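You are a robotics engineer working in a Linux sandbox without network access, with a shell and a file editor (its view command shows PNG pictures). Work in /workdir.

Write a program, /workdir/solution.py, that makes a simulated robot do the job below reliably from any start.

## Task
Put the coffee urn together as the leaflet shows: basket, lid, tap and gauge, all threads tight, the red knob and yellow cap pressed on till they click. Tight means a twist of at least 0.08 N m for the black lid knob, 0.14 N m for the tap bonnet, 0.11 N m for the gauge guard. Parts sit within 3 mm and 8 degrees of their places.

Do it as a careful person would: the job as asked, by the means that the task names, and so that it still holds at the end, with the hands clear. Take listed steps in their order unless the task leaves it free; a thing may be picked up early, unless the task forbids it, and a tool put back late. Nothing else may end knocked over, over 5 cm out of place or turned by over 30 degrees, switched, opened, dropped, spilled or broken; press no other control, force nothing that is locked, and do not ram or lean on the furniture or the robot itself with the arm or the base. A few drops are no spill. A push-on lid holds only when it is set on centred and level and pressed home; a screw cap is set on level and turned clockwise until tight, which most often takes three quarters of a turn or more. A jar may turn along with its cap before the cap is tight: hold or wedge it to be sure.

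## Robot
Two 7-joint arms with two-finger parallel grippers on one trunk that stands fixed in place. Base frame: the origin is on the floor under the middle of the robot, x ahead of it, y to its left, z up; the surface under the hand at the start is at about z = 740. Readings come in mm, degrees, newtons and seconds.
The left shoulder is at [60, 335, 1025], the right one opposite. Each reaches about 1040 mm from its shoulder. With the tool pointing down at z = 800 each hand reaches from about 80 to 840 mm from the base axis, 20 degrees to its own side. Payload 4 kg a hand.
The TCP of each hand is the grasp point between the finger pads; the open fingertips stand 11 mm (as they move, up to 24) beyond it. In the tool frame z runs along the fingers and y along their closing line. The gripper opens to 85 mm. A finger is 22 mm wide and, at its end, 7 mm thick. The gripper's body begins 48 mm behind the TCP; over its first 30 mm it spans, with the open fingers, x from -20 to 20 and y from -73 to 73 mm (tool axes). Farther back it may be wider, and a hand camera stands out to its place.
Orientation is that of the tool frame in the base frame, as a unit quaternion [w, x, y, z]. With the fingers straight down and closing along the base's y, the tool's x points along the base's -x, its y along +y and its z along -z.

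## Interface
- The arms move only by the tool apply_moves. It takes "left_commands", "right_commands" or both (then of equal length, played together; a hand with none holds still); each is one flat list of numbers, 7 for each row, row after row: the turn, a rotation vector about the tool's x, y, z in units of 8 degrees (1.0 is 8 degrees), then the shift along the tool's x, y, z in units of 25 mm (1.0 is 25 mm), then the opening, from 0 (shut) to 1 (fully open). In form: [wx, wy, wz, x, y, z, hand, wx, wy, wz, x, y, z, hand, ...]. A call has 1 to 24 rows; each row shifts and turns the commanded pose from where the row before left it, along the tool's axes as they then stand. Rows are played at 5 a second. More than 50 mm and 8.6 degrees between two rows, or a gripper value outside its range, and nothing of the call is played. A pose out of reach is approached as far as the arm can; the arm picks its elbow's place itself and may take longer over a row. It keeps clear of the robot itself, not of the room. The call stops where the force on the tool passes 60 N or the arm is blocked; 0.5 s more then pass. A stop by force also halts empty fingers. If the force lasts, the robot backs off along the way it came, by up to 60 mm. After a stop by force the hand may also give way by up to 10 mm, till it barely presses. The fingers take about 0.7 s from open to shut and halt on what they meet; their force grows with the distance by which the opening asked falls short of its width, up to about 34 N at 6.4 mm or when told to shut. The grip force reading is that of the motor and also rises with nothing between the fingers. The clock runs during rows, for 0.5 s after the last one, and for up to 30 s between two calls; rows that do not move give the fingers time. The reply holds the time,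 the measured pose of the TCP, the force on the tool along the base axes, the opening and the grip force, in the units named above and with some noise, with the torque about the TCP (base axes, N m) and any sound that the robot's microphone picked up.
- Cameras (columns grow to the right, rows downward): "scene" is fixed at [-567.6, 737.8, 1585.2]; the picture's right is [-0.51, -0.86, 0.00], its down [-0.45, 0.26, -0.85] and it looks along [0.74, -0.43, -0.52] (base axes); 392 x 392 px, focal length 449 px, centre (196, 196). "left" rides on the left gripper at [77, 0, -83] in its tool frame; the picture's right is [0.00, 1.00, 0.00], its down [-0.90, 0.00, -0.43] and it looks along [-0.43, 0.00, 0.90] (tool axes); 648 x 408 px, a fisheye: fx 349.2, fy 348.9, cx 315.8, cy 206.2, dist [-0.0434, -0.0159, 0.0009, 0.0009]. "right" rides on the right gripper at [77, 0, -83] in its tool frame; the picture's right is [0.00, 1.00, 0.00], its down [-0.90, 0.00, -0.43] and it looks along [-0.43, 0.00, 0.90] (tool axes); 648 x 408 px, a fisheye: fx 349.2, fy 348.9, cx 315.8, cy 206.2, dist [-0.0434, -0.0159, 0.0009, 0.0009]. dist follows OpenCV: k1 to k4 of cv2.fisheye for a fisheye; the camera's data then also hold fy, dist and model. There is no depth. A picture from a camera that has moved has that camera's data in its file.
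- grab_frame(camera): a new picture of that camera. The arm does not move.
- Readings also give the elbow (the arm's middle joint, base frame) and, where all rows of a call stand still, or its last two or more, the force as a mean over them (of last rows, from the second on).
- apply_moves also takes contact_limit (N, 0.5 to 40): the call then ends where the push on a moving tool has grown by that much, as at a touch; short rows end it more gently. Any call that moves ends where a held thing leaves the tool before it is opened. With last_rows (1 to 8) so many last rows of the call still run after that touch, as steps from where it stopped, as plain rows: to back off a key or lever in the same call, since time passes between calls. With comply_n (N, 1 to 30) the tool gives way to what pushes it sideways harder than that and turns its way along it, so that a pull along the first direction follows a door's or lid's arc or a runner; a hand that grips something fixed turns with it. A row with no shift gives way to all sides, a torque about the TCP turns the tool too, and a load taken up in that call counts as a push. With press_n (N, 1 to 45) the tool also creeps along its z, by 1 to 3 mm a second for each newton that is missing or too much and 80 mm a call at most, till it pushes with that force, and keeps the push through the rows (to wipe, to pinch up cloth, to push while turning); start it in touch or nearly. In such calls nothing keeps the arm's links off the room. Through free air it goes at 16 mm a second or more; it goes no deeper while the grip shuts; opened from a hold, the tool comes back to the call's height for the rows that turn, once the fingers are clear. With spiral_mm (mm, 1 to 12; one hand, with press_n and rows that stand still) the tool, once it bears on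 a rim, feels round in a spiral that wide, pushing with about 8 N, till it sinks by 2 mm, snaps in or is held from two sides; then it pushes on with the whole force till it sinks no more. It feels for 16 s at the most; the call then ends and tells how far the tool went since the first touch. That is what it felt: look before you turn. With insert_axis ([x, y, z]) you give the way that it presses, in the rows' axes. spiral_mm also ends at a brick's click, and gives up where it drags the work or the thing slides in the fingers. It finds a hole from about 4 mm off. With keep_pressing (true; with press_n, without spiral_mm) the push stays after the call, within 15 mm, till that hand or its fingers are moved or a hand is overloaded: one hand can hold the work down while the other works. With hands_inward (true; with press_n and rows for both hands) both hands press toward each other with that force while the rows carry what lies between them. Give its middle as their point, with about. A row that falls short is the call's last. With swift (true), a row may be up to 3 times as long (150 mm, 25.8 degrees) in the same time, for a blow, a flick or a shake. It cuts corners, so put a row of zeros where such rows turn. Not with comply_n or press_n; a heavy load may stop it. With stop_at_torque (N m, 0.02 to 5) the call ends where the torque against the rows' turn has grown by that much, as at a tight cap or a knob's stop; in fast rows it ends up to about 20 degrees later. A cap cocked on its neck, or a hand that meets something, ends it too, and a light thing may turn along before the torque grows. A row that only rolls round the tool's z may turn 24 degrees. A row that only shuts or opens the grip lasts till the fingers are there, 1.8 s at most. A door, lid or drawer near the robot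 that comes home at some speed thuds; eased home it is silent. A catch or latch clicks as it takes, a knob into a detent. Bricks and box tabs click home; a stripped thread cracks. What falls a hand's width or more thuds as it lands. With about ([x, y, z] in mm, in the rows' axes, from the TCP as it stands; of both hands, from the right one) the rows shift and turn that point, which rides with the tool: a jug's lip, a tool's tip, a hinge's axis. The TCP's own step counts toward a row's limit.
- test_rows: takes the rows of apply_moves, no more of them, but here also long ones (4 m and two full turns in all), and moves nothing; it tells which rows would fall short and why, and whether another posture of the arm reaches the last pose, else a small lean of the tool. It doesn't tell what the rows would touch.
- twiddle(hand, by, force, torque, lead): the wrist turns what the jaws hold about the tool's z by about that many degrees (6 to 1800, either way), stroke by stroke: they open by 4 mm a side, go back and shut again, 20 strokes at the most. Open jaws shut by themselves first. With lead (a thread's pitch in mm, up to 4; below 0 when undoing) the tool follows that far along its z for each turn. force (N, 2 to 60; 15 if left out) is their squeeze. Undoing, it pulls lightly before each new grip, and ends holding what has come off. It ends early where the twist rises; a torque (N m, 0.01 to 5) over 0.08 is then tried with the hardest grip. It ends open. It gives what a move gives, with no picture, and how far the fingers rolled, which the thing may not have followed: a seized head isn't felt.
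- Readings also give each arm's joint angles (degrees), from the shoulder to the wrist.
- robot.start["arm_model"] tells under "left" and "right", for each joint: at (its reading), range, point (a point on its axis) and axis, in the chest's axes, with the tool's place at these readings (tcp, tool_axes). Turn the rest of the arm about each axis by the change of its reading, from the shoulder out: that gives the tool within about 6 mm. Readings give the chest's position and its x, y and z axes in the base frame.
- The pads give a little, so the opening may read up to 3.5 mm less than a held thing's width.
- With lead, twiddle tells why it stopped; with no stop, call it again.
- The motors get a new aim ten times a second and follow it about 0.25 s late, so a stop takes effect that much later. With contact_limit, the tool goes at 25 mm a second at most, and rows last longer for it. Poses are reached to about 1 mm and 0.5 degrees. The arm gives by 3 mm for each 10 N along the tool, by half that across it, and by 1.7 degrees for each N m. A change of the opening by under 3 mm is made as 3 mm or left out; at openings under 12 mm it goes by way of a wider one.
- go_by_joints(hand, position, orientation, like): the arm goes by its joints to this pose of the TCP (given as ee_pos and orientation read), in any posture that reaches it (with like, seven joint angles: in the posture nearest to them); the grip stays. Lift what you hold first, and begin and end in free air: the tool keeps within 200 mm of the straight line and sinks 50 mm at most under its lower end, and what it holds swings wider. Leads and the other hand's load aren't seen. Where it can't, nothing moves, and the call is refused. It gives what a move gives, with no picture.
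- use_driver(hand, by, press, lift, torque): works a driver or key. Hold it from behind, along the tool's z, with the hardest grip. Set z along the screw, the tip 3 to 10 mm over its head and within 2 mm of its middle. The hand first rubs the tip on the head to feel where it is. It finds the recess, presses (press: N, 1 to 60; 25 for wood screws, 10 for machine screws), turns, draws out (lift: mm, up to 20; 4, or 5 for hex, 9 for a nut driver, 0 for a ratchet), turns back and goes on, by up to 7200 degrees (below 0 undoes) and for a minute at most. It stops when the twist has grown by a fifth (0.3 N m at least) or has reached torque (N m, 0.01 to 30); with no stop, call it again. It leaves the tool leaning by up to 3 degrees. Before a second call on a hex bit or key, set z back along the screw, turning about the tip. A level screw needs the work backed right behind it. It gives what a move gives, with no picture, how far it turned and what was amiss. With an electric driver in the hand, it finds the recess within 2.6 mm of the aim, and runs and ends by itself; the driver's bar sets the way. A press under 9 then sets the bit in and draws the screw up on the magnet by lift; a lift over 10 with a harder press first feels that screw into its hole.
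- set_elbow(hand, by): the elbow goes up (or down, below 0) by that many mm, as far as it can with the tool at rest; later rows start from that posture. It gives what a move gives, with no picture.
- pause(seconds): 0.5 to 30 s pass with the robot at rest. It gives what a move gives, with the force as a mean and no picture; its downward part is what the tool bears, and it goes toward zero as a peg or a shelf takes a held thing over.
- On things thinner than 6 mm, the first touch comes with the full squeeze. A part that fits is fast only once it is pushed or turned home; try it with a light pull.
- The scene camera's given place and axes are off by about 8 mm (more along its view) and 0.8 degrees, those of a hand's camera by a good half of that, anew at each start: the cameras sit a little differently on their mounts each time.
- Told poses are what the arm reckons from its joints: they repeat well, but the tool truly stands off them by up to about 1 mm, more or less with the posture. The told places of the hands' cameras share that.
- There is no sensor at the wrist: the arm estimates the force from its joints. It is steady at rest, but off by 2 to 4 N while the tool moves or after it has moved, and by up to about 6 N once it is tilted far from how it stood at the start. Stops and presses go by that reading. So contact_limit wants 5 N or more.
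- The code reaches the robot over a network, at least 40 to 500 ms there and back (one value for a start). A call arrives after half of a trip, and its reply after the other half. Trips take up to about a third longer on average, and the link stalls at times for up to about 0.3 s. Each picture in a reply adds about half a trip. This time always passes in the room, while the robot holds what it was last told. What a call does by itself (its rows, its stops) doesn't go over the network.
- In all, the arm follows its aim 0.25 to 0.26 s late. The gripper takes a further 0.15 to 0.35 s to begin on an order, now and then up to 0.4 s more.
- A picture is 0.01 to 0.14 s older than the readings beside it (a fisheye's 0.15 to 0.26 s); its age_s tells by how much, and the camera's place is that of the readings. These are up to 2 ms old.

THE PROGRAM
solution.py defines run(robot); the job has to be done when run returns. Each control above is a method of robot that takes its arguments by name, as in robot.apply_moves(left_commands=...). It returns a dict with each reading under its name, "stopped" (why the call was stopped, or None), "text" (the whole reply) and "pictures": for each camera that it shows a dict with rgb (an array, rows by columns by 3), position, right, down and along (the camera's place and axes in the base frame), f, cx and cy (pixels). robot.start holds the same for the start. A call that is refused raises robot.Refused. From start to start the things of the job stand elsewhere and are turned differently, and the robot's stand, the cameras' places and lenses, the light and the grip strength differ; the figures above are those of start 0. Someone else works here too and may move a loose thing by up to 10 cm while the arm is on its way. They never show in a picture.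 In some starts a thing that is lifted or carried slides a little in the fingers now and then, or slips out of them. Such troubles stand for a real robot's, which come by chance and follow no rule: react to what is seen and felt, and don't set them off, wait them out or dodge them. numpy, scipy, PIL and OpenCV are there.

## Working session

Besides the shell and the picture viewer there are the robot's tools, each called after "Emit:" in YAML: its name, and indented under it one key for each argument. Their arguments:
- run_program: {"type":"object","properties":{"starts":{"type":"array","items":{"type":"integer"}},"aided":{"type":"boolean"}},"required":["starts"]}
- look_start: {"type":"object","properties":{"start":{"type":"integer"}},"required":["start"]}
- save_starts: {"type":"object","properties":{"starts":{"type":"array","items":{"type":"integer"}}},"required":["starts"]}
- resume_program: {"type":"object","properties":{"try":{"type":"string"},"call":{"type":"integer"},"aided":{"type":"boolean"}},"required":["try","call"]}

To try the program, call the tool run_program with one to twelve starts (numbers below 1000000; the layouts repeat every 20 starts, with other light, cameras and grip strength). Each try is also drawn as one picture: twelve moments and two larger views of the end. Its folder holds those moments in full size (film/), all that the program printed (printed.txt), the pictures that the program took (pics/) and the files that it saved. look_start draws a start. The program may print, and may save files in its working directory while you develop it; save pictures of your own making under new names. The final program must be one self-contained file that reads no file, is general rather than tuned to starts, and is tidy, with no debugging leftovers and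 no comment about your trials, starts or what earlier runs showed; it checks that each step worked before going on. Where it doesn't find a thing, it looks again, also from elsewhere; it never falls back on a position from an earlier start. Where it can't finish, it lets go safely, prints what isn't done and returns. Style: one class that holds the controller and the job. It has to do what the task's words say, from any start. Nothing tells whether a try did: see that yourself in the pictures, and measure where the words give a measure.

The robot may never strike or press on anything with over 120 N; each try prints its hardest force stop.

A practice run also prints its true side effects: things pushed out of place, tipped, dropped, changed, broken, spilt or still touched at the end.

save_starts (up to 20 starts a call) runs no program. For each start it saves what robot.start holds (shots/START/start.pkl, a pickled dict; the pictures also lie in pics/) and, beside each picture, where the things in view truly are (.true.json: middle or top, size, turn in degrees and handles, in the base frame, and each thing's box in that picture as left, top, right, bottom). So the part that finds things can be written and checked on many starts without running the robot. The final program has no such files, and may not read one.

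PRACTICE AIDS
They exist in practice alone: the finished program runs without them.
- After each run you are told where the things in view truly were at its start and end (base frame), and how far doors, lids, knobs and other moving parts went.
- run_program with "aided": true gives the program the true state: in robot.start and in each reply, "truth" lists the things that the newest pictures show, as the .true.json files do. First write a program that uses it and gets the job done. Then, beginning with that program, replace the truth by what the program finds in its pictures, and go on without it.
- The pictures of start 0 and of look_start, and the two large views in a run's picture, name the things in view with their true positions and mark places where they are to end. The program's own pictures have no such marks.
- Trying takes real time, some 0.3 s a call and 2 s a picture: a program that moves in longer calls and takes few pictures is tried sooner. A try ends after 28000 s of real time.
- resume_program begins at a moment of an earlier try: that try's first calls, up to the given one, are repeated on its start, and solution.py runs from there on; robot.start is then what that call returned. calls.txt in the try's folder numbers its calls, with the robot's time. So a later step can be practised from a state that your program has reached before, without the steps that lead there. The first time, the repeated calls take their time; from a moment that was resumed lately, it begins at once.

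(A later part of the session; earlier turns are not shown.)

```bash
cd /workdir && cat src/p3_arm.py src/p4_find.py
```

```text
class UrnAssembly:
    """The controller and the job."""

    def __init__(self, robot):
        self.robot = robot
        self.state = dict(robot.start)
        self.opening = {hand: FULL_OPENING for hand in HANDS}
        self.mount = {hand: np.zeros(6) for hand in HANDS}
        self.aim = {hand: (self.place(hand), self.axes(hand)) for hand in HANDS}
        self.held = {hand: None for hand in HANDS}
        self.loose = {}
        self.guesses = {}
        self.fitted = []
        self.urn = None
        self.tap_side = 0.0
        self.sounds = ""
        self.blocked = []
        self.outermost = {hand: 0.0 for hand in HANDS}

    # ---------------------------------------------------------------- arms

    def call(self, control, **arguments):
        reply = getattr(self.robot, control)(**arguments)
        self.state.update(reply)
        if reply.get("heard"):
            self.sounds += str(reply["heard"])
        return reply

    def place(self, hand):
        return np.array(self.state[hand + "_ee_pos"], float)

    def axes(self, hand):
        w, x, y, z = self.state[hand + "_orientation"]
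        return Rotation.from_quat([x, y, z, w]).as_matrix()

    def force(self, hand):
        return np.array(self.state[hand + "_force"], float)

    def width(self, hand):
        return float(self.state[hand + "_gripper_width"])

    @staticmethod
    def posture(hand, place, axes):
        """Shoulder-to-wrist distance and the last two joints' angles at a pose, with the elbow up."""
        reach = place - WRIST * axes[:, 2] - SHOULDER[hand]
        span = np.linalg.norm(reach)
        along, d = reach / span, min(span, UPPER_ARM + FOREARM - 1)
        a = (d * d + UPPER_ARM ** 2 - FOREARM ** 2) / (2 * d)
        high = vec(0.0, 0.0, 1.0)
        elbow = a * along + np.sqrt(max(UPPER_ARM ** 2 - a * a, 0.0)) * unit(high - (high @ along) * along)
        forearm = unit(reach - elbow) @ axes
        bend = np.degrees(np.arccos(np.clip(forearm[2], -1, 1)))
        return span, bend, -SIDE[hand] * bearing(forearm)

    def ease(self, hand, place, axes):
        """How far a pose is from the arm's limits; below zero it is not to be asked for."""
        span, bend, roll = self.posture(hand, place, axes)
        return min(726 - span, span - 275, 2 * (112 - bend), 2 * (bend - 12), 150 - abs(roll))

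    def line(self, hand, start, goal, step, turn=8.0):
        """Poses on the straight way to a goal, rolling round the side that the wrist allows."""
        ends = []
        for _, axes in (start, goal):
            lean = swing(-UP, axes[:, 2])
            ends.append((lean, bearing(turned(-lean) @ axes[:, 0])))
        (lean0, heading0), (lean1, heading1) = ends
        roll = wrap(heading1 - heading0)
        if abs(roll) > 20:
            now = self.posture(hand, *start)[2]
            if np.linalg.norm(start[0] - self.place(hand)) < 2 or abs(now) > 150:
                now += 360 * round((self.state[hand + "_joint angles"][6] - now) / 360)
            allowed = -SIDE[hand] * (self.posture(hand, *goal)[2] - now)
            roll += 360 * round((allowed - roll) / 360)
        count = int(np.ceil(max(np.linalg.norm(goal[0] - start[0]) / step,
                                (abs(roll) + np.linalg.norm(lean1 - lean0)) / turn, 1)))
        return [(start[0] + t * (goal[0] - start[0]),
                 turned(lean0 + t * (lean1 - lean0)) @ facing(heading0 + t * roll))
                for t in np.arange(1, count + 1) / count]

    def follow(self, paths, wait=0, **options):
        """Plays lists of poses, one for each hand named; returns why it stopped, or None."""
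        rows = {}
        for hand, poses in paths.items():
            place, axes = self.aim[hand]
            self.aim[hand] = poses[-1]
            rows[hand] = []
            for p, r in list(poses) + [poses[-1]] * wait:
                rows[hand].append([*rotvec_of(axes.T @ r) / 8, *(axes.T @ (p - place)) / 25,
                                   self.opening[hand] / FULL_OPENING])
                place, axes = p, r
        for first in range(0, len(rows[hand]), 24):
            commands = {h + "_commands": np.ravel(r[first:first + 24]).tolist() for h, r in rows.items()}
            if self.call("apply_moves", **commands, **options)["stopped"]:
                for hand in paths:
                    self.anchor(hand)
                return self.state["stopped"]
        return None

    def anchor(self, hand):
        """Takes the measured pose for the commanded one."""
        self.aim[hand] = self.place(hand), self.axes(hand)

    def move(self, hand, place=None, axes=None, opening=None, step=35.0, wait=0, **options):
        start = self.aim[hand]
        if opening is not None:
            self.opening[hand] = float(np.clip(opening, 0, FULL_OPENING))
        goal = start[0] if place is None else place, start[1] if axes is None else axes
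        return self.follow({hand: self.line(hand, start, goal, step)}, wait, **options)

    def set_jaws(self, hand, opening):
        self.move(hand, opening=opening, wait=2)
        return self.width(hand)

    def home(self, hand):
        """Takes an arm, by its joints, to an elbow-up posture over its own side of the table."""
        place, axes = vec(420, 290 * SIDE[hand], 1110), facing(-120 * SIDE[hand])
        x, y, z, w = Rotation.from_matrix(axes).as_quat()
        self.call("go_by_joints", hand=hand, position=place.tolist(), orientation=[w, x, y, z],
                  like=[5, 8, 0, 88, 0, 84, 112])
        self.anchor(hand)

    # ---------------------------------------------------------------- ways through the room

    def posts(self, but=None):
        """What is known to stand on the table, as upright cylinders: rows of x, y, top and radius."""
        things = [(part, *pose) for part, pose in self.loose.items() if part is not but]
        rows = [(0.0, 0.0, 0.0, 0.0)]
        if self.urn is not None:
            things += [(fixture, self.site(fixture), UP) for fixture in (URN, TAP, SOCKET)]
            things += [(step.part, at_height(self.site(step.site), step.seat), UP) for step in self.fitted]
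            rows += [(*(self.urn + 95 * toward(self.tap_side + turn))[:2], 935.0, 22.0) for turn in (-90, 90)]
        for part, foot, axis in things:
            for middle, radius in part.slices(foot, axis):
                rows.append((*middle[:2], middle[2] + radius * np.hypot(*axis[:2]), radius))
        return np.array(rows)

    def site(self, fixture):
        """The foot of the urn, of its tap or of its gauge socket."""
        reach, turn, z = SITES[fixture]
        return at_height(self.urn + reach * toward(self.tap_side + turn), z)

    def bulk(self, hand, opening):
        """The hand and what it holds as balls in the tool's axes: rows of x, y, z and radius."""
        tip, gap = fingertip(opening), opening / 2
        half = [(6, gap + 3, tip - 5, 5), (-6, gap + 3, tip - 5, 5), (0, gap + 6, tip - 22, 11),
                (0, gap + 16, tip - 46, 16), (0, 50, -62, 19), (0, 22, -72, 26), (77, 10, -94, 25)]
        balls = half + [(x, -y, z, r) for x, y, z, r in half]
        balls += [(40, 0, -108, 26), (0, 0, -110, 42), (0, 0, -160, 45), (0, 0, -220, 50), (0, 0, -290, 55)]
        grip = self.held[hand]
        if grip:
            across = frame_about(grip.axis, vec(0, 1, 0))
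            for middle, radius in grip.part.slices(grip.foot, grip.axis):
                balls += [(*p, 3) for p in middle + radius * circle(int(radius / 4) + 3) @ across.T]
        return np.array(balls, float)

    @staticmethod
    def clearance(balls, posts, poses):
        points = np.concatenate([place + balls[:, :3] @ axes.T for place, axes in poses])
        aside = np.linalg.norm(points[:, None, :2] - posts[:, :2], axis=2) - posts[:, 3]
        above = points[:, 2:] - posts[:, 2]
        gaps = np.where((aside > 0) & (above > 0), np.hypot(aside, above), np.maximum(aside, above))
        return float((gaps.min(1) - np.tile(balls[:, 3], len(poses))).min())

    @staticmethod
    def within_reach(hand, place, axes):
        """The place, drawn toward the shoulder on its level as far as the arm's length asks."""
        wrist = place - WRIST * axes[:, 2] - SHOULDER[hand]
        room = np.sqrt(max(REACH ** 2 - wrist[2] ** 2, 0.0))
        return place - max(np.hypot(*wrist[:2]) - room, 0.0) * unit(at_height(wrist, 0))

    def ascent(self, hand, place, axes, height):
        """The poses by which the tool rises from a pose to a height: straight up, then inward if need be."""
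        wrist = place - WRIST * axes[:, 2] - SHOULDER[hand]
        headroom = np.sqrt(max(REACH ** 2 - wrist[0] ** 2 - wrist[1] ** 2, 0.0)) - wrist[2]
        top = at_height(place, max(height, place[2]))
        over = place + UP * np.clip(headroom, 0, top[2] - place[2])
        return [(place, axes), (over, axes), (self.within_reach(hand, top, axes), axes)]

    def travel(self, hand, place, axes, opening=None):
        """Goes up, across and down to a pose, and comes to rest there."""
        start = self.aim[hand]
        if opening is not None:
            self.opening[hand] = opening
        balls, posts = self.bulk(hand, max(self.opening[hand], self.width(hand))), self.posts()
        drop = max((balls[:, 3] - balls[:, :3] @ r[2]).max() for r in (start[1], axes))
        near = apart(start[0], place) < 130 and np.trace(start[1].T @ axes) > 2.9
        lowest = max(start[0][2], place[2]) if near else CRUISE + drop
        for height in lowest + np.arange(0, 200, 15):
            rise, fall = self.ascent(hand, *start, height), self.ascent(hand, place, axes, height)[::-1]
            across = self.line(hand, rise[-1], fall[0], 35.0)
            if self.clearance(balls, posts, [rise[-1], *across]) > 5:
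                break
        up, down = ([pose for a, b in zip(leg, leg[1:]) if np.linalg.norm(a[0] - b[0]) > 0.01
                     for pose in self.line(hand, a, b, 25.0)] for leg in (rise, fall))
        stop = self.follow({hand: up + across + down}, wait=1)
        if stop:
            raise Setback(f"the {hand} arm was stopped on its way ({stop})")
        if np.linalg.norm(self.place(hand) - place) > 1.3:
            self.anchor(hand)
            self.move(hand, place, axes, wait=1)

    def park(self, hand):
        self.travel(hand, vec(400, 400 * SIDE[hand], 1080), facing(0))

    # ---------------------------------------------------------------- looking

    def look(self, hand):
        picture = self.call("grab_frame", camera=hand)["pictures"][hand]
        return view_of(picture, self.place(hand), self.width(hand), self.mount[hand])

    def look_from(self, hand, eye, axes, opening=None):
        place = self.within_reach(hand, eye - axes @ CAMERA_PLACE, axes)
        self.travel(hand, place, axes, opening)
        return self.look(hand)

    def look_down_on(self, hand, point, height):
        """A picture taken from right above a point."""
        ahead = self.azimuth(hand, point)
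        pitch = np.interp(apart(point, SHOULDER[hand]), (300, 450, 750), (0, -12, -30))
        eye = at_height(point + (25 + pitch) * height / 150 * toward(ahead), TRAY + height)
        return self.look_from(hand, eye, facing(ahead, pitch))

    def overview(self, hand, shift=0.0):
        """Pictures that together show a hand's side of the table."""
        stations = [(490, 430, 0), (620, 430, -30), (620, 220, -30), (490, 220, 0)]
        return [self.look_from(hand, vec(x + shift, SIDE[hand] * (y - shift), 1105), facing(0, pitch), FULL_OPENING)
                for x, y, pitch in stations]

    @staticmethod
    def azimuth(hand, place):
        return bearing(place - SHOULDER[hand])

    def calibrate(self, hand):
        """Finds how a camera truly sits on its hand, from pictures of a flat part; returns an overview."""
        mark = PARTS[hand][0]
        for shift in (0, 40, -30):
            overview = self.overview(hand, shift)
            found = [entry for view in overview for entry in search([view], mark, self.ground(hand, mark), False, 2)]
            foot = at_height(max(found, key=lambda entry: entry[0])[1], TRAY)
            ahead = self.azimuth(hand, foot)
            views = []
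            for aside, z, turn in [(0, 955, -80), (0, 955, 0), (0, 955, 80), (0, 1070, 80), (0, 1070, 0),
                                   (0, 1070, -80), (-110, 995, 0), (60, 995, 0)]:
                axes = facing(ahead + turn)
                place = at_height(foot + aside * SIDE[hand] * toward(ahead + 90), z)
                views.append(self.look_from(hand, place + axes @ CAMERA_PLACE, axes))
            mount, misfit = mount_from(views, mark, foot)
            if misfit < 0.4:
                self.mount[hand] = mount
                for view in overview:
                    mount_camera(view, mount)
                return overview
        raise Unfinished(f"the {hand} camera could not be set up on the {mark.name}")

    # ---------------------------------------------------------------- finding the loose parts

    def ground(self, hand, part):
        """Tells which places a part may be at: on the hand's side, and not where another thing is."""
        plan = np.zeros((1600, 900), np.uint8)
        plan[800 - 150:800 + 720, 190:] = 1
        for x, y, top, radius in self.posts(but=part):
            if top < 925:
                cv2.circle(plan, (int(x), int(800 + SIDE[hand] * y)), int(radius + 3), 0, -1)
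        return lambda places: at_pixels(plan, places[:, :2] * [1, SIDE[hand]] + [0, 800]) > 0

    def survey(self, hand, views, toppled=()):
        """Notes where a hand's parts seem to be, with further guesses for each."""
        parts = [part for part in PARTS[hand] if all(step.part is not part for step in self.fitted)]
        for part in parts:
            self.loose.pop(part, None)
        for part in parts:
            found = search(views, part, self.ground(hand, part), part in OFTEN_LYING or part in toppled, 4)
            self.guesses[part] = [pose for _, *pose in found[:4]]
            if found and found[0][0] > FAINT:
                self.loose[part] = found[0][1:]
                self.outermost[hand] = max(self.outermost[hand], SIDE[hand] * found[0][1][1])

    def find(self, hand, part, toppled):
        """Looks at a loose part from close above; returns the view and the part's foot and axis."""
        for shift in (0, 40, -30, None):
            guesses = self.guesses[part]
            for _ in range(6):
                if not guesses:
                    break
                middle = middle_of(part, *guesses.pop(0))
                view = self.look_down_on(hand, middle, max(255, part.height + 150))
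                ground, around = self.ground(hand, part), near(middle, 140)
                found = search([view], part, lambda places: ground(places) & around(places), toppled, 5)
                if found and found[0][0] > FAINT:
                    score, *pose = found[0]
                    if apart(middle_of(part, *pose), middle) > 30:
                        guesses.insert(0, pose)
                    elif score > CLEAR:
                        self.loose[part], self.guesses[part] = pose, [pose]
                        return view, *pose
            if shift is not None:
                toppled = True
                self.survey(hand, self.overview(hand, shift), [part])
        raise Unfinished(f"the {part.name} is not to be found")

    # ---------------------------------------------------------------- finding the urn

    def find_urn(self, guess=None):
        """Finds the urn's axis and the side on which its tap stands."""
        axes, level = facing(0, -25), TABLE + URN.height / 2
        for shift in (0, -70, 70):
            if guess is None:
                view = self.look_from("right", vec(570 + shift, 0, 1240), axes, FULL_OPENING)
                guess, _ = scan(view, URN, level, [UP], near(vec(570, 0, 0), 300), 1)[0]
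            views = [self.look_from("right", at_height(guess, 1240) + vec(x, y, 0), axes, FULL_OPENING)
                     for x, y in ((40 + shift / 2, 90), (-50 + shift / 2, -110))]
            guess = None
            found = urn_in(views)
            if found:
                self.urn, self.tap_side = found
                return
        raise Unfinished("the urn is not to be found")
```

```bash
cd /workdir && cat src/p5_job.py
```

```text
    # ---------------------------------------------------------------- setting up the urn

    def set_up_urn(self):
        """Turns and draws the urn to where both arms can work on it."""
        for _ in range(6):
            self.find_urn(self.urn)
            goal = vec(WORK_DISTANCE, np.clip(self.urn[1], -60, 110), TABLE)
            turn = wrap(WORK_SIDE - self.tap_side)
            if abs(turn) < 10 and apart(goal, self.urn) < 15:
                return
            try:
                self.shift_urn(goal, turn / np.ceil(abs(turn) / 92 + 1e-6))
            except Setback:
                self.leave_rim()
        raise Unfinished("the urn could not be brought within reach")

    def shift_urn(self, goal, turn):
        """Lifts the urn a little by its rim, with both hands, and sets it down at the goal, turned."""
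        def pose(hand, share, z):
            side = 90 + (share - 0.5) * turn
            axes = facing(side - 90, pitch)
            pinch = at_height(self.urn + share * (goal - self.urn) + 74 * SIDE[hand] * toward(side), z)
            return pinch - 13 * axes[:, 2], axes

        def both(stations, **options):
            stop = self.follow({hand: [(place + drift[hand], axes) for station in stations
                                       for place, axes in [pose(hand, *station)]] for hand in HANDS}, **options)
            if stop:
                raise Setback(stop)

        for pitch in range(0, -40, -5):
            if min(self.ease(hand, *pose(hand, share, 985)) for hand in HANDS for share in (0, 1)) > 8:
                break
        drift = {hand: np.zeros(3) for hand in HANDS}
        for hand in ("right", "left"):
            place, axes = pose(hand, 0, 985)
            self.travel(hand, self.within_reach(hand, place + vec(0, 40 * SIDE[hand], 0), axes), axes, 28.0)
        both([(0, 985)], wait=2)
        both([(0, z) for z in (975, 965, 955, 945)], wait=1, contact_limit=12)
        for hand in HANDS:
            self.opening[hand] = 0.0
        both([(0, 945)], wait=4)
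        if not all(1 < self.width(hand) < 8 for hand in HANDS):
            raise Setback("the rim is not between the fingers")
        both([(0, z) for z in (949, 953, 957, 961)], wait=1)
        both([(share, 961) for share in np.linspace(0, 1, 23)[1:]], wait=2)
        both([(1, z) for z in (957, 953, 950, 947, 945)], wait=2)
        self.urn, self.tap_side = goal, wrap(self.tap_side + turn)
        self.leave_rim()

    def leave_rim(self):
        paths = {}
        for hand in HANDS:
            self.opening[hand] = 28.0
            place, axes = self.aim[hand]
            paths[hand] = [(place, axes)] * 4 + [(place + vec(0, y * SIDE[hand], z), axes)
                                                 for y, z in ((0, 20), (0, 42), (40, 45))]
        self.follow(paths)
        self.park("left")

    # ---------------------------------------------------------------- taking a part

    def discomfort(self, hand, balls, posts, poses):
        """Zero for poses well within the arm's range and clear of things; above 30 they are ruled out."""
        ease = min(self.ease(hand, *pose) for pose in poses)
        outmost = max((SIDE[hand] * (place[1] + balls[:, :3] @ axes[1]) + balls[:, 3]).max() for place, axes in poses)
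        room = min(self.clearance(balls, posts, poses), self.outermost[hand] + 140 - outmost)
        return max(30 - ease, 0) * (0.4 if ease > 0 else 3) + max(20 - room, 0) * (1 if room > 0 else 2)

    @staticmethod
    def grip_pose(step, foot, axis, heading, pitch):
        """The tool's pose for gripping a part with that heading and pitch."""
        part, axes, tip = step.part, facing(heading, pitch), fingertip(step.width)
        sine, cosine = abs(np.sin(np.radians(pitch))), np.cos(np.radians(pitch))
        if abs(axis[2]) > 0.9:
            low, tips = min(foot[2], foot[2] + axis[2] * part.height), step.tips if axis[2] > 0 else 0
            tips = max(tips, 2 + 11 * sine, part.height - 25 if axis[2] < 0 else 0)
            return at_height(foot, low + tips + 4 * cosine) + (4 - tip) * axes[:, 2], axes
        slope, height = part.lying()
        pinch = foot + axis * part.height * (0.68 if sine > 0.7 else 0.5)
        floor = middle_of(part, foot, axis)[2] - height
        bite = np.clip((pinch[2] - floor - 1.5 - 11 * sine) / cosine, -4, 12)
        return pinch + (bite - tip) * axes[:, 2], axes

    def best_grip(self, step, view, foot, axis, pitch, headings):
        """The least awkward of some grips, as (discomfort, heading, pose)."""
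        hand, opening = step.hand, step.width + 16
        balls, posts = self.bulk(hand, opening), self.posts(but=step.part)
        pads = np.array([(x, side * (step.width / 2 + y), fingertip(opening))
                         for x in (-9, 0, 9) for y in (6, 11, 16) for side in (-1, 1)])
        grips = []
        for heading in headings:
            place, axes = self.grip_pose(step, foot, axis, heading, pitch)
            cost = self.discomfort(hand, balls, posts, [(place, axes), (place + 45 * UP, axes)])
            cost += abs(wrap(heading)) / 30 + 15 * sum(abs(wrap(heading - bad, 180)) < 35 for bad in self.blocked)
            if (place + pads @ axes.T)[:, 2].min() < TRAY + 15:
                cost += 25 * roughness(view, place + pads @ axes.T).mean()
            grips.append((cost, heading, (place, axes)))
        return min(grips, key=lambda grip: grip[0])

    def take(self, step, toppled):
        """Gets a part into the hand, upright and held as its step needs it."""
        hand, part = step.hand, step.part
        for _ in range(5):
            view, foot, axis = self.find(hand, part, toppled or part in OFTEN_LYING)
            lengthwise = bearing(-axis)
            if axis[2] > 0.9:
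                ways = [(pitch, ALL_ROUND) for pitch in (step.pitch, -15, -30, -45)]
            elif axis[2] < -0.9:
                ways = [(TIPPING, ALL_ROUND)]
            else:
                ways = [(TIPPING, [lengthwise])] + [(pitch, [lengthwise, lengthwise + 180]) for pitch in (0, -20, 20)]
            grips = [(*self.best_grip(step, view, foot, axis, pitch, headings), pitch) for pitch, headings in ways]
            _, heading, _, pitch = min(grips, key=lambda grip: max(grip[0], 30))
            self.grasp(step, foot, axis, heading, pitch)
            if axis[2] > 0.9 and pitch == step.pitch:
                return
            self.set_down(step, pitch + 90 if pitch == TIPPING else pitch)
        raise Setback(f"the {part.name} could not be set upright")

    def grasp(self, step, foot, axis, heading, pitch):
        hand, part = step.hand, step.part
        place, axes = self.grip_pose(step, foot, axis, heading, pitch)
        self.travel(hand, self.ascent(hand, place, axes, place[2] + 45)[1][0], axes, step.width + 16)
        view = self.look(hand)
        seen = refine([view], part, foot, axis, freedom_of(axis), (4.0, 2.0, 0.7))
        print('   hover', part.name, seen[0], support([view], part, *seen), seen[0] - foot, heading, pitch)  # DEV
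        if support([view], part, *seen) < FAINT or apart(seen[0], foot) > 6:
            raise Setback(f"the {part.name} is no longer where it was seen")
        foot, axis = seen
        place, axes = self.grip_pose(step, foot, axis, heading, pitch)
        self.move(hand, at_height(place, self.aim[hand][0][2] - 10), axes)
        self.move(hand, place, axes, step=6, wait=1, contact_limit=9)
        if self.place(hand)[2] > place[2] + 3:
            self.blocked.append(heading)
            raise Setback(f"something is in the fingers' way at the {part.name}")
        place, axes = self.place(hand), self.axes(hand)
        asked = max(step.width - step.squeeze, 0)
        width = self.set_jaws(hand, asked)
        spare = 2.5 if axis[2] > 0.9 else 2 * part.radius
        if not max(asked + 0.9, step.width - 2 - spare) < width < step.width + spare:
            self.blocked.append(heading)
            raise Setback(f"the {part.name} is not between the fingers")
        offset = (foot - place) @ axes
        self.held[hand] = SimpleNamespace(part=part, foot=offset * [1, 0, 1], axis=unit(axis @ axes * [1, 0, 1]),
                                          width=width)
        self.loose.pop(part, None)
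        self.blocked.clear()
        if self.move(hand, self.ascent(hand, *self.aim[hand], place[2] + 24)[1][0], step=8):
            raise Setback(f"the {part.name} did not come up")

    def set_down(self, step, pitch):
        """Puts the held part on a bare spot within easy reach, with the tool at that pitch."""
        hand, part, grip = step.hand, step.part, self.held[step.hand]
        view = self.look_from(hand, vec(600, SIDE[hand] * (self.outermost[hand] - 170), 1150), facing(0, -12))
        view.free &= ~silhouette(view, part, view.place + view.axes @ grip.foot, view.axes @ grip.axis)
        balls, posts = self.bulk(hand, step.width + 16), self.posts()
        cuts = part.slices(np.zeros(3), UP)
        options = []
        for spot in on_level(view, np.mgrid[100:560:22, 20:260:22].reshape(2, -1).T, TRAY):
            for heading in ALL_ROUND[::2]:
                axes = facing(heading, pitch)
                axis = axes @ grip.axis
                low = min(axis[2] * middle[2] - radius * np.hypot(*axis[:2]) for middle, radius in cuts)
                foot = at_height(spot - axis * part.height / 2, TRAY - low)
                place = foot - axes @ grip.foot
                cost = self.discomfort(hand, balls, posts, [(place, axes), (place + 60 * UP, axes)])
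                if cost > 40:
                    continue
                footprint = np.concatenate([circle(14) * (radius + margin) + at_height(foot + axis * middle[2], TRAY)
                                            for middle, radius in cuts for margin in (-radius / 2, 4, 12, 20)])
                cost += 400 * roughness(view, footprint).mean()
                cost += 20 * (1 - sample(colour_map(view, "green"), project(view, footprint)).mean())
                then = (bearing(-axis), TIPPING) if axis[2] < 0.9 else (0, step.pitch)
                cost += self.discomfort(hand, balls[:19], posts, [self.grip_pose(step, foot, axis, *then)])
                options.append((cost, foot, axis, place, axes))
        if not options:
            raise Unfinished(f"there is no room to put the {part.name} down")
        cost, foot, axis, place, axes = min(options, key=lambda option: option[0])
        print('   set down', cost, foot, axis, bearing(axes[:, 0]), pitch)  # DEV
        self.travel(hand, place + 22 * UP, axes)
        self.move(hand, place - 12 * UP, axes, step=2.5, contact_limit=6)
        self.let_go(step, 45)
        self.loose[part], self.guesses[part] = (foot, axis), [(foot, axis)]

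    def let_go(self, step, back):
        """Opens the fingers and draws them back along their length."""
        hand = step.hand
        place, axes = self.aim[hand]
        self.opening[hand] = self.width(hand) + 14
        self.held[hand] = None
        self.follow({hand: [(place, axes)] * 4 + self.line(hand, (place, axes), (place - back * axes[:, 2], axes), 15)},
                    wait=1)

    # ---------------------------------------------------------------- fitting a part

    def heading_at(self, step):
        if step.site is URN:
            return self.azimuth(step.hand, self.urn)
        return self.tap_side + SITES[step.site][1]

    def take_aim(self, step):
        """Holds the part over its place and measures that; returns where its foot enters and where it ends."""
        hand, part, grip, guide = step.hand, step.part, self.held[step.hand], step.guide
        axes = facing(self.heading_at(step), step.pitch)
        entry = SEATS[guide] + guide.height
        for gap in (55, 75):
            site = self.site(step.site)
            depth = grip.foot[2] - CAMERA_PLACE[2]
            back = max(CAMERA_PLACE[0] + 12 - (CAMERA_PLACE[0] - part.radius) * (depth + gap) / depth, 0)
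            place = at_height(site - back * axes[:, 0], entry + gap) - axes @ grip.foot
            self.travel(hand, self.within_reach(hand, place, axes), axes)
            view = self.look(hand)
            self.check_grip(step, view)
            view.free &= ~silhouette(view, part, view.place + view.axes @ grip.foot, view.axes @ grip.axis)
            seen = {}
            for shape in (step.site, guide):
                guess = at_height(site, SEATS[shape])
                poses = [refine([view], shape, foot, UP, SLIDES) for foot, _ in
                         [(guess, UP), *scan(view, shape, guess[2] + shape.height / 2, [UP], near(guess, 9), 2)]]
                seen[shape] = max(((agreement(view, shape, *pose)[0], pose[0]) for pose in poses), key=lambda s: s[0])
            print('   aim', part.name, site, [(s.name, round(a, 2), f) for s, (a, f) in seen.items()])  # DEV
            if seen[guide][0] > FAINT:
                if seen[step.site][0] > CLEAR and step.site is not URN or guide is URN:
                    self.urn = self.urn + at_height(seen[step.site][1] - site, 0)
                end = seen[guide][1] if step.site is URN else self.site(step.site)
                return at_height(seen[guide][1], entry), at_height(end, step.release)
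        raise Setback(f"the {guide.name} is not where it was")

    def check_grip(self, step, view):
        grip = self.held[step.hand]
        if abs(self.width(step.hand) - grip.width) > 1.5:
            raise Setback(f"the {step.part.name} has left its place in the fingers")
        foot, axis = view.place + view.axes @ grip.foot, view.axes @ grip.axis
        x, y, z = view.axes.T
        seen = refine([view], step.part, foot, axis, [[*x, 0, 0, 0], [*z, 0, 0, 0], [0, 0, 0, *(2 * y)]], (4.0, 2.0, 0.7))
        print('   grip', step.part.name, np.array(agreement(view, step.part, foot, axis)), np.array(agreement(view, step.part, *seen)), (seen[0] - foot) @ view.axes, (seen[1] - axis) @ view.axes * 57.3)  # DEV

    def insert(self, step):
        """Lowers the held part into its place, feeling for the way where it meets a rim."""
        hand, grip = step.hand, self.held[step.hand]
        entry, end = self.take_aim(step)
        axes = self.aim[hand][1]
        offset = axes @ grip.foot
        self.move(hand, entry + 25 * UP - offset)
        self.move(hand, entry + 8 * UP - offset, step=9, wait=1)
        shifts = [np.zeros(3), np.zeros(3), *(0.9 * circle(4)), *(1.8 * circle(6))]
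        for count, shift in enumerate(shifts):
            here = self.aim[hand][0] + offset
            middle = at_height(entry, min((entry[2] + end[2]) / 2, here[2]))
            stations = [middle, end - (0 if step.release > step.seat + 15 and step.site is URN else 3) * UP]
            if count:
                self.move(hand, at_height(middle + shift, here[2] + 4) - offset, axes, wait=1)
            poses = [self.aim[hand]]
            for station in stations:
                poses += self.line(hand, poses[-1], (station + shift - offset, axes), 4.0)
            self.follow({hand: poses[1:]}, contact_limit=6 if count == 0 else 9)
            st(self, hand, '   lower %s %.1f' % (step.part.name, self.place(hand)[2] + offset[2] - end[2]))  # DEV
            if abs(self.width(hand) - grip.width) > 2:
                raise Setback(f"the {step.part.name} has left the fingers")
            if self.place(hand)[2] + offset[2] < end[2] + 2.2:
                return end
        raise Setback(f"the {step.part.name} does not go into its place")

    def stay(self, hand, rows, **options):
        """Plays rows that stand still, for the presses that a call makes by itself."""
        self.follow({hand: [self.aim[hand]] * rows}, **options)
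        self.anchor(hand)

    def press_home(self, step):
        """Presses the held part down, harder and harder, till it clicks."""
        for force in (14, 20, 26, 31):
            if "snap" in self.sounds or "click" in self.sounds:
                return True
            self.stay(step.hand, 5, press_n=force)
            st(self, step.hand, '   press %d' % force)  # DEV
        return "snap" in self.sounds or "click" in self.sounds

    def tighten(self, step, end):
        """Screws a part down, stroke by stroke, till it twice resists with a twist well above the one asked."""
        hand = step.hand
        middle, sweep = (self.heading_at(step), 44) if step.site is TAP else (self.azimuth(hand, end), 110)
        press = 18 if step.site is URN else 6
        total = stops = 0
        while total < 2000:
            sunk = (step.release - step.seat) * min(total / THREAD_TURN, 1)
            place = end + UP * (step.tips + fingertip(step.width) - sunk)
            self.set_jaws(hand, step.width + 10)
            self.anchor(hand)
            self.move(hand, place, facing(middle + sweep), wait=1)
            if abs(self.set_jaws(hand, 0) - step.width) > 3:
                raise Setback(f"the {step.part.name} is not on its thread")
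            stop = self.move(hand, axes=facing(middle - sweep), press_n=press, stop_at_torque=0.25)
            stroke = (middle + sweep - bearing(self.axes(hand)[:, 0]) + 10) % 360 - 10
            total += stroke
            st(self, hand, '   turn %d' % total)  # DEV
            stops = stops + 1 if stop and (stops == 0 or stroke < 40) else int(bool(stop))
            if stops == 2:
                break
        self.anchor(hand)
        return total, stops == 2

    def is_seated(self, step, end):
        view = self.look(step.hand)
        foot = at_height(end, step.seat)
        seen = refine([view], step.part, foot, UP, SHIFTS)
        print('   seat', step.part.name, np.array(agreement(view, step.part, foot, UP)), np.array(agreement(view, step.part, *seen)), seen[0] - foot)  # DEV
        return True

    def recover(self, step):
        """Brings a hand into free air after a setback."""
        hand, grip = step.hand, self.held[step.hand]
        self.anchor(hand)
        if grip and abs(self.set_jaws(hand, self.opening[hand]) - grip.width) < 1.5:
            return
        self.let_go(step, 30)
        if grip:
            self.guesses[step.part].insert(0, (at_height(self.place(hand), TRAY), UP))

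    def fit(self, step):
        hand, part = step.hand, step.part
        self.blocked = []
        disturbed = False
        for _ in range(7):
            try:
                if not self.held[hand]:
                    self.take(step, disturbed)
                disturbed = True
                self.sounds = ""
                end = self.insert(step)
                if step.finish == "click":
                    print('   click', self.press_home(step))
                if step.finish == "screw":
                    self.held[hand] = None
                    print('   tight', self.tighten(step, end))
                self.let_go(step, max(60, part.height - step.tips + 25, 975 - step.release - step.tips if step.site is URN else 0))
                if self.is_seated(step, end):
                    self.fitted.append(step)
                    return
            except Setback as setback:
                print(f"{part.name}: {setback}; trying again")
                disturbed = disturbed or bool(self.held[hand])
                self.recover(step)
        raise Unfinished(f"the {part.name} could not be fitted")

    # ---------------------------------------------------------------- the job

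    def prepare(self):
        for hand in HANDS:
            self.home(hand)
        for hand in HANDS:
            self.survey(hand, self.calibrate(hand))
            if hand == "left":
                self.park(hand)
        self.set_up_urn()

    def assemble(self):
        busy = "right"
        for step in STEPS[len(self.fitted):]:
            if step.hand != busy:
                self.park(busy)
                busy = step.hand
            self.fit(step)
        self.park(busy)
```

```bash
cd /workdir && cat dev/job.py dev/hook.py dev/off.py dev/t6.py dev/lay.py dev/d1.py mont.py; ls runs; ls runs/025*/ | head -30
```

```text
BY={s.name:s for s in [*SITES,*PARTS['left'],*PARTS['right']]}
def ckpt(j):
    L=lambda a:np.asarray(a).tolist()
    json.dump(dict(call=DEV.calls,n=DEV.n,mount={h:L(m) for h,m in j.mount.items()},opening=j.opening,aim={h:[L(x) for x in a] for h,a in j.aim.items()},
      loose={p.name:[L(x) for x in v] for p,v in j.loose.items()},guesses={p.name:[[L(x) for x in g] for g in v] for p,v in j.guesses.items()},
      fitted=len(j.fitted),urn=None if j.urn is None else L(j.urn),tap=j.tap_side,out=j.outermost),open('ck_%02d.ck'%len(j.fitted),'w'))
def restore(j,c):
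    A=np.array; DEV.calls=c['call']; DEV.n=c['n']; j.mount={h:A(m) for h,m in c['mount'].items()}; j.opening=c['opening']; j.aim={h:tuple(A(x) for x in a) for h,a in c['aim'].items()}
    j.loose={BY[p]:[A(x) for x in v] for p,v in c['loose'].items()}; j.guesses={BY[p]:[[A(x) for x in g] for g in v] for p,v in c['guesses'].items()}
    j.fitted=STEPS[:c['fitted']]; j.urn=A(c['urn']); j.tap_side=c['tap']; j.outermost=c['out']
def wrapm(name,pre=None,post=None):
    f=getattr(UrnAssembly,name)
    def g(self,*a,**k):
        if pre: pre(self,*a,**k)
        r=f(self,*a,**k)
        if post: post(self,r,*a,**k)
        return r
    setattr(UrnAssembly,name,g)
def tag(t): DEV.tag=t
def tstr(n):
    t=K.get(n); return '%s tilt %s z%s'%(t['centre'],t['tilt'],t['foot_top_z']) if t else '-'
def post_survey(j,r,hand,*a):
    for p in PARTS[hand]:
        if p.name in K and all(s.part is not p for s in j.fitted):
            d=[round(apart(middle_of(p,*g),K[p.name]['centre'])) for g in j.guesses[p]]
            if not d or d[0]>4: 
                print('   SURVEY MISS',p.name,d)
                if CHEAT: g=[vec(*K[p.name]['centre'])-UP*p.height/2*1,UP]; j.guesses[p].insert(0,g); j.loose.pop(p,None); j.outermost[hand]=max(SIDE[hand]*K[q.name]['centre'][1] for q in PARTS[hand] if q.name in K)
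SEEN={}; CHEAT=True
def post_look(j,v,hand):
    g=j.held[hand]
    for t in j.state.get('truth') or []:
        n=t['name']
        if g and n==g.part.name:
            d=(vec(*t['centre'])-v.place)@v.axes-(g.foot+g.axis*g.part.height/2)
            if np.linalg.norm(d)>1.6 or t['tilt']>1: print('   TRUE INHAND',n,d,'tilt',t['tilt'],'t',j.state['t'])
            SEEN.pop(n,None); continue
        if n in SEEN and np.linalg.norm(vec(*t['centre'])-SEEN[n])>4: print('   TRUE MOVED',n,SEEN[n],'->',tstr(n),'t',j.state['t'])
        SEEN[n]=vec(*t['centre'])
wrapm('look',post=post_look)
wrapm('overview',lambda j,h,*a:tag('over_'+h),lambda j,r,h,*a:tag('cal_'+h))
wrapm('survey',post=post_survey)
wrapm('find_urn',lambda j,*a:tag('urn'),lambda j,r,*a:print('   true urn',K.get('coffee urn body') and (vec(*K['coffee urn body']['centre'])-35*toward(K['coffee urn body']['yaw']-90),K['coffee urn body']['yaw']-90)))
wrapm('find',lambda j,h,p,*a:tag('find_'+p.name),lambda j,r,h,p,*a:print('   found %.2f'%support([r[0]],p,*r[1:]),middle_of(p,*r[1:]),r[2],'true',tstr(p.name)))
wrapm('grasp',lambda j,s,*a:tag('hover_'+s.part.name),lambda j,r,s,*a:print('   held',j.held[s.hand].foot,j.held[s.hand].width))
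wrapm('set_down',lambda j,s,*a:tag('spot_'+s.part.name))
wrapm('take_aim',lambda j,s:tag('aim_'+s.part.name),lambda j,r,s:print('   true guide',tstr(s.guide.name)))
wrapm('is_seated',lambda j,s,*a:tag('seat_'+s.part.name),lambda j,r,s,*a:print('   SEATED' if r else '   NOT SEATED',s.part.name,tstr(s.part.name),'want',s.seat))
wrapm('fit',lambda j,s:(ckpt(j),print('== %s t=%.0f call %d'%(s.part.name,j.state['t'],DEV.calls))))
def run(robot):
    j=UrnAssembly(robot)
    for t in robot.start.get('truth') or []: K[t['name']]=t
    try:
        if RESUME: restore(j,RESUME)
        else: j.prepare()
        j.assemble()
    except Unfinished as e: print('UNFINISHED',e)
    print('END t',j.state['t'],'fitted',len(j.fitted)); print('\n'*2500)

import json,time
np.set_printoptions(precision=2,suppress=True,linewidth=170)
def st(j,h,tag=''):
    l=j.state; R=j.axes(h)
    print(tag,'t=%.1f'%l['t'],h[0],j.place(h),'hd %.1f'%bearing(R[:,0]),'lean',swing(-UP,R[:,2])[:2],'F',j.force(h),'Tz',l[h+'_torque'][2],'w',l[h+'_gripper_width'],l[h+'_finger_force'],(l.get('stopped') or '')[:110],(j.last or {}).get('heard') or '')
def jt(j,h): print('   joints',j.state[h+'_joint angles'],'elbow',j.state[h+'_elbow'],np.array(j.posture(h,j.place(h),j.axes(h))))
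K={}; DEV=SimpleNamespace(n=0,calls=0,tag='v')
def truth(j,n):
    for t in j.state.get('truth') or []:
        if t['name']==n: return t
_call=UrnAssembly.call
def _c(self,control,**a):
    r=_call(self,control,**a); DEV.calls+=1
    for t in r.get('truth') or []: K[t['name']]=t
    if control!='grab_frame': self.last=r
    else:
        h=a['camera']; p=r['pictures'][h]; DEV.n+=1; name='%03d_%s'%(DEV.n,DEV.tag.replace(' ','_'))
        cv2.imwrite(name+'.png',p['rgb'][:,:,::-1])
        json.dump({**{k:(v.tolist() if hasattr(v,'tolist') else v) for k,v in p.items() if k!='rgb'},'P':self.place(h).tolist(),'w':self.width(h),'hand':h,'fix':self.mount[h].tolist(),'truth':r.get('truth'),'call':DEV.calls,'t':self.state['t']},open(name+'.json','w'))
    if r.get('heard'): print('      HEARD',r['heard'],'t',r['t'])
    return r
UrnAssembly.call=_c; UrnAssembly.last=None
def tpose(t):
    y,k=np.radians(t['yaw']),np.radians(t['tilt'])
    return vec(*t['centre']),t['yaw'],t['tilt']
import sys, json, glob, os, time
sys.path.insert(0,'/workdir')
from sol import *
import sol
np.set_printoptions(precision=2,suppress=True,linewidth=170)
FIX1={'right':vec(1.95,-6.28,-7.2,.32,-.12,.14),'left':vec(-4.65,2.94,9.06,.24,.22,.34)}
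def load(path,hand=None,fix=None):
    if not path.startswith('/'):
        r,n=path.split('/'); path=glob.glob(f'/workdir/runs/{r}_start*')[0]+'/'+n
    p=json.load(open(path+'.json')); p['rgb']=cv2.imread(path+'.png')[:,:,::-1].copy()
    hand=hand or p.get('hand'); m=fix if fix is not None else (vec(*p['fix']) if any(p.get('fix',[0])) else FIX1[hand] if '_start1/' in path else np.zeros(6))
    C=np.column_stack([p[k] for k in('right','down','along')]); P=p.get('P'); P=vec(*P) if P is not None else vec(*p['position'])-C@CAMERA_AXES.T@CAMERA_PLACE
    v=view_of(p,P,p.get('w',85),m); v.rgb=p['rgb']; v.meta=p; v.path=path
    return v
def over(v,items,size=440,pad=10,text=None,dots=True):
    """items: (shape, foot, axis[, colour])"""
    P=[(project(v,it[1]+appearance(it[0],it[1],it[2],v.eye)[0]),it[3] if len(it)>3 else (255,0,255)) for it in items]
    a=np.concatenate([p for p,_ in P]); a=np.clip(a,[-20,-20],[668,428]); m=(a.max(0)+a.min(0))/2; half=(a.max(0)-a.min(0)).max()/2+pad; sc=size/2/half
    M=np.array([[-sc,0,sc*m[0]+size/2],[0,-sc,sc*m[1]+size/2]])
    im=cv2.warpAffine(v.rgb,M,(size,size),flags=cv2.INTER_CUBIC)
    if dots:
        for p,c in P:
            for q in p@M[:,:2].T+M[:,2]: cv2.circle(im,(int(q[0]*16),int(q[1]*16)),16,c,-1,cv2.LINE_AA,4)
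    cv2.putText(im,text or items[0][0].name,(3,14),0,.45,(255,255,0),1,cv2.LINE_AA)
    return im
def sheet(ims,cols,out='/workdir/tmp/a.png'):
    h=max(i.shape[0] for i in ims);w=max(i.shape[1] for i in ims); W=np.zeros((h*((len(ims)+cols-1)//cols),w*cols,3),np.uint8)
    for k,i in enumerate(ims): W[k//cols*h:k//cols*h+i.shape[0],k%cols*w:k%cols*w+i.shape[1]]=i
    cv2.imwrite(out,W[:,:,::-1])
def runviews(run,pat='*',fix=True):
    d=glob.glob(f'/workdir/runs/{run}_start*')[0] if '_' not in run else '/workdir/runs/'+run
    M={}
    for f in sorted(glob.glob(d+'/[0-9]*.json')):
        p=json.load(open(f))
        if any(p['fix']): M[p['hand']]=vec(*p['fix'])
    out=[]
    for f in sorted(glob.glob(d+f'/{pat}.json')):
        out.append(load(f[:-5],fix=M.get(json.load(open(f))['hand'],np.zeros(6)) if fix else np.zeros(6)))
    return out
def rect(v,z,x0,x1,y0,y1,s=2):
    X,Y=np.meshgrid(np.arange(x1,x0,-1/s),np.arange(y1,y0,-1/s),indexing='ij')
    p=project(v,np.stack([X,Y,z+0*X],-1)).astype(np.float32)
    return cv2.remap(v.rgb,p,None,cv2.INTER_LINEAR)
from off import *
def T(views):
    K={}
    for v in views:
        for t in v.meta['truth'] or []: K[t['name']]=t
    return K
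class R: start={h+k:v for h in HANDS for k,v in(('_ee_pos',[0,0,0]),('_orientation',[1,0,0,0]))}
if __name__=='__main__':
 for run in sys.argv[1:]:
  j=UrnAssembly(R)
  for h in HANDS:
    V=runviews(run,'*over_'+h); K=T(V+runviews(run,'*close*'))
    for p in PARTS[h]:
        t=time.time(); r=search(V,p,j.ground(h,p),p in OFTEN_LYING,4); j.loose[p]=r[0][1:]
        c=vec(*K[p.name]['centre']) if p.name in K else np.zeros(3)
        print('%-18s %.1fs'%(p.name,time.time()-t),' | '.join('%.2f %s%s'%(s,(middle_of(p,f,a)-c).round(1 if k==0 else 0),'' if a[2]>.9 else 'L%d'%bearing(a) if a[2]>-.9 else 'D') for k,(s,f,a) in enumerate(r[:3])))
  t=time.time(); print(urn_in(runviews(run,'*urn')[1:]),time.time()-t)
from off import *
def lay(s):
    T={}
    for f in glob.glob(f'/workdir/shots/{s}/pics/*.true.json'):
        t=json.load(open(f))
        for x in (t if isinstance(t,list) else t['things']): T[x['name']]=x
    return T
if __name__=='__main__':
  for s in range(20):
    T=lay(s); c=lambda n: '%4d,%4d'%tuple(T[n]['centre'][:2]) if n in T else '    -    '
    u=T['coffee urn body']; a=vec(*u['centre'])-35*toward(u['yaw']-90)
    g=T.get('gauge guard'); 
    print('%2d urn %3d,%4d tap %4d'%(s,a[0],a[1],wrap(u['yaw']-90)),'cup',c('seat cup'),'bask',c('coffee basket'),'pump',c('pump tube'),'lid',c('urn lid'),'filt',c('mesh filter'),'knob',c('black lid knob'),'seal',c('gauge seal'),'ns',c('narrow tap spring'),'guard',c('gauge guard'),g and (int(g['yaw']),g['tilt'],int(g['foot_top_z'][0])))
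  e=lambda h,p,hd,pt=0: UrnAssembly.ease(UrnAssembly,h,p,facing(hd,pt)) if 0 else (lambda s,b,r:min(726-s,s-275,2*(112-b),2*(b-12),150-abs(r)))(*UrnAssembly.posture(h,p,facing(hd,pt)))
  for x,y in[(470,110),(505,110),(470,-100),(505,-100)]:
    U=vec(x,y,0)
    for d in(150,-20,-35):
        t=U+133*toward(d); g=U+116*toward(d-47)
        print(x,y,d,'tap',[int(e('right',t+UP*z,d+k)) for z in(860,960) for k in(-45,45)],'gauge',[int(e('right',g+UP*z,d-47+k)) for z in(850,1095) for k in(-30,30)],'top',int(e('right',U+UP*1040,30)),int(e('left',U+UP*1110,-30)))
def run(robot):
    j=UrnAssembly(robot)
    for t in robot.start['truth']: K[t['name']]=t
    for h in HANDS: j.home(h)
    for h in HANDS:
        DEV.tag='over_'+h; views=j.overview(h); jt(j,h)
        DEV.tag='cal_'+h; j.calibrate(h,views); print(K[PARTS[h][0].name]['centre']); j.park(h)
    DEV.tag='urn'; j.find_urn(); j.park('right')
    h='right'
    for n in('narrow tap spring','gauge guard','black lid knob','gauge seal','gauge cap','gauge tube','tap stem'):
        if n not in K: print('no',n); continue
        c=vec(*K[n]['centre']); DEV.tag='close_'+n; a=j.azimuth(h,c)
        j.look_from(h,at_height(c+40*toward(a),max(1000,K[n]['foot_top_z'][1]+170)),facing(a),85)
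    print('t',j.state['t'])
import sys
from PIL import Image, ImageDraw
# mont.py out cols scale [crop=x0,y0,x1,y1] [rot] files
out,cols,sc=sys.argv[1],int(sys.argv[2]),float(sys.argv[3]); fs=sys.argv[4:]; crop=None; rot=False
while fs[0].startswith('crop=') or fs[0]=='rot':
    if fs[0]=='rot': rot=True
    else: crop=tuple(map(int,fs[0][5:].split(',')))
    fs=fs[1:]
ims=[]
for f in fs:
    im=Image.open(f).convert('RGB')
    if crop: im=im.crop(crop)
    if rot: im=im.rotate(180)
    im=im.resize((int(im.width*sc),int(im.height*sc)),Image.LANCZOS)
    ImageDraw.Draw(im).text((2,2),'/'.join(f.split('/')[-3:]).replace('pics/',''),fill=(255,0,255)); ims.append(im)
w=max(i.width for i in ims);h=max(i.height for i in ims)
W=Image.new('RGB',(w*cols,h*((len(ims)+cols-1)//cols)))
for i,im in enumerate(ims): W.paste(im,((i%cols)*w,(i//cols)*h))
W.save(out)
002_start1
003_start1
004_start1
005_start1
006_start1
007_start8
008_start1
009_start1
010_start1
011_start1
012_start1
013_start1
014_start1
015_start1
016_start1
017_start1
018_start1
019_start1
020_start1
021_start1
022_start1
023_start20
023_start29
024_start29
025_start29
001_over_left.json
001_over_left.png
002_over_left.json
002_over_left.png
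003_over_left.json
003_over_left.png
004_over_left.json
004_over_left.png
005_cal_left.json
005_cal_left.png
006_cal_left.json
006_cal_left.png
007_cal_left.json
007_cal_left.png
008_cal_left.json
008_cal_left.png
009_cal_left.json
009_cal_left.png
010_cal_left.json
010_cal_left.png
011_cal_left.json
011_cal_left.png
012_cal_left.json
012_cal_left.png
013_over_right.json
013_over_right.png
014_over_right.json
014_over_right.png
015_over_right.json
015_over_right.png
```

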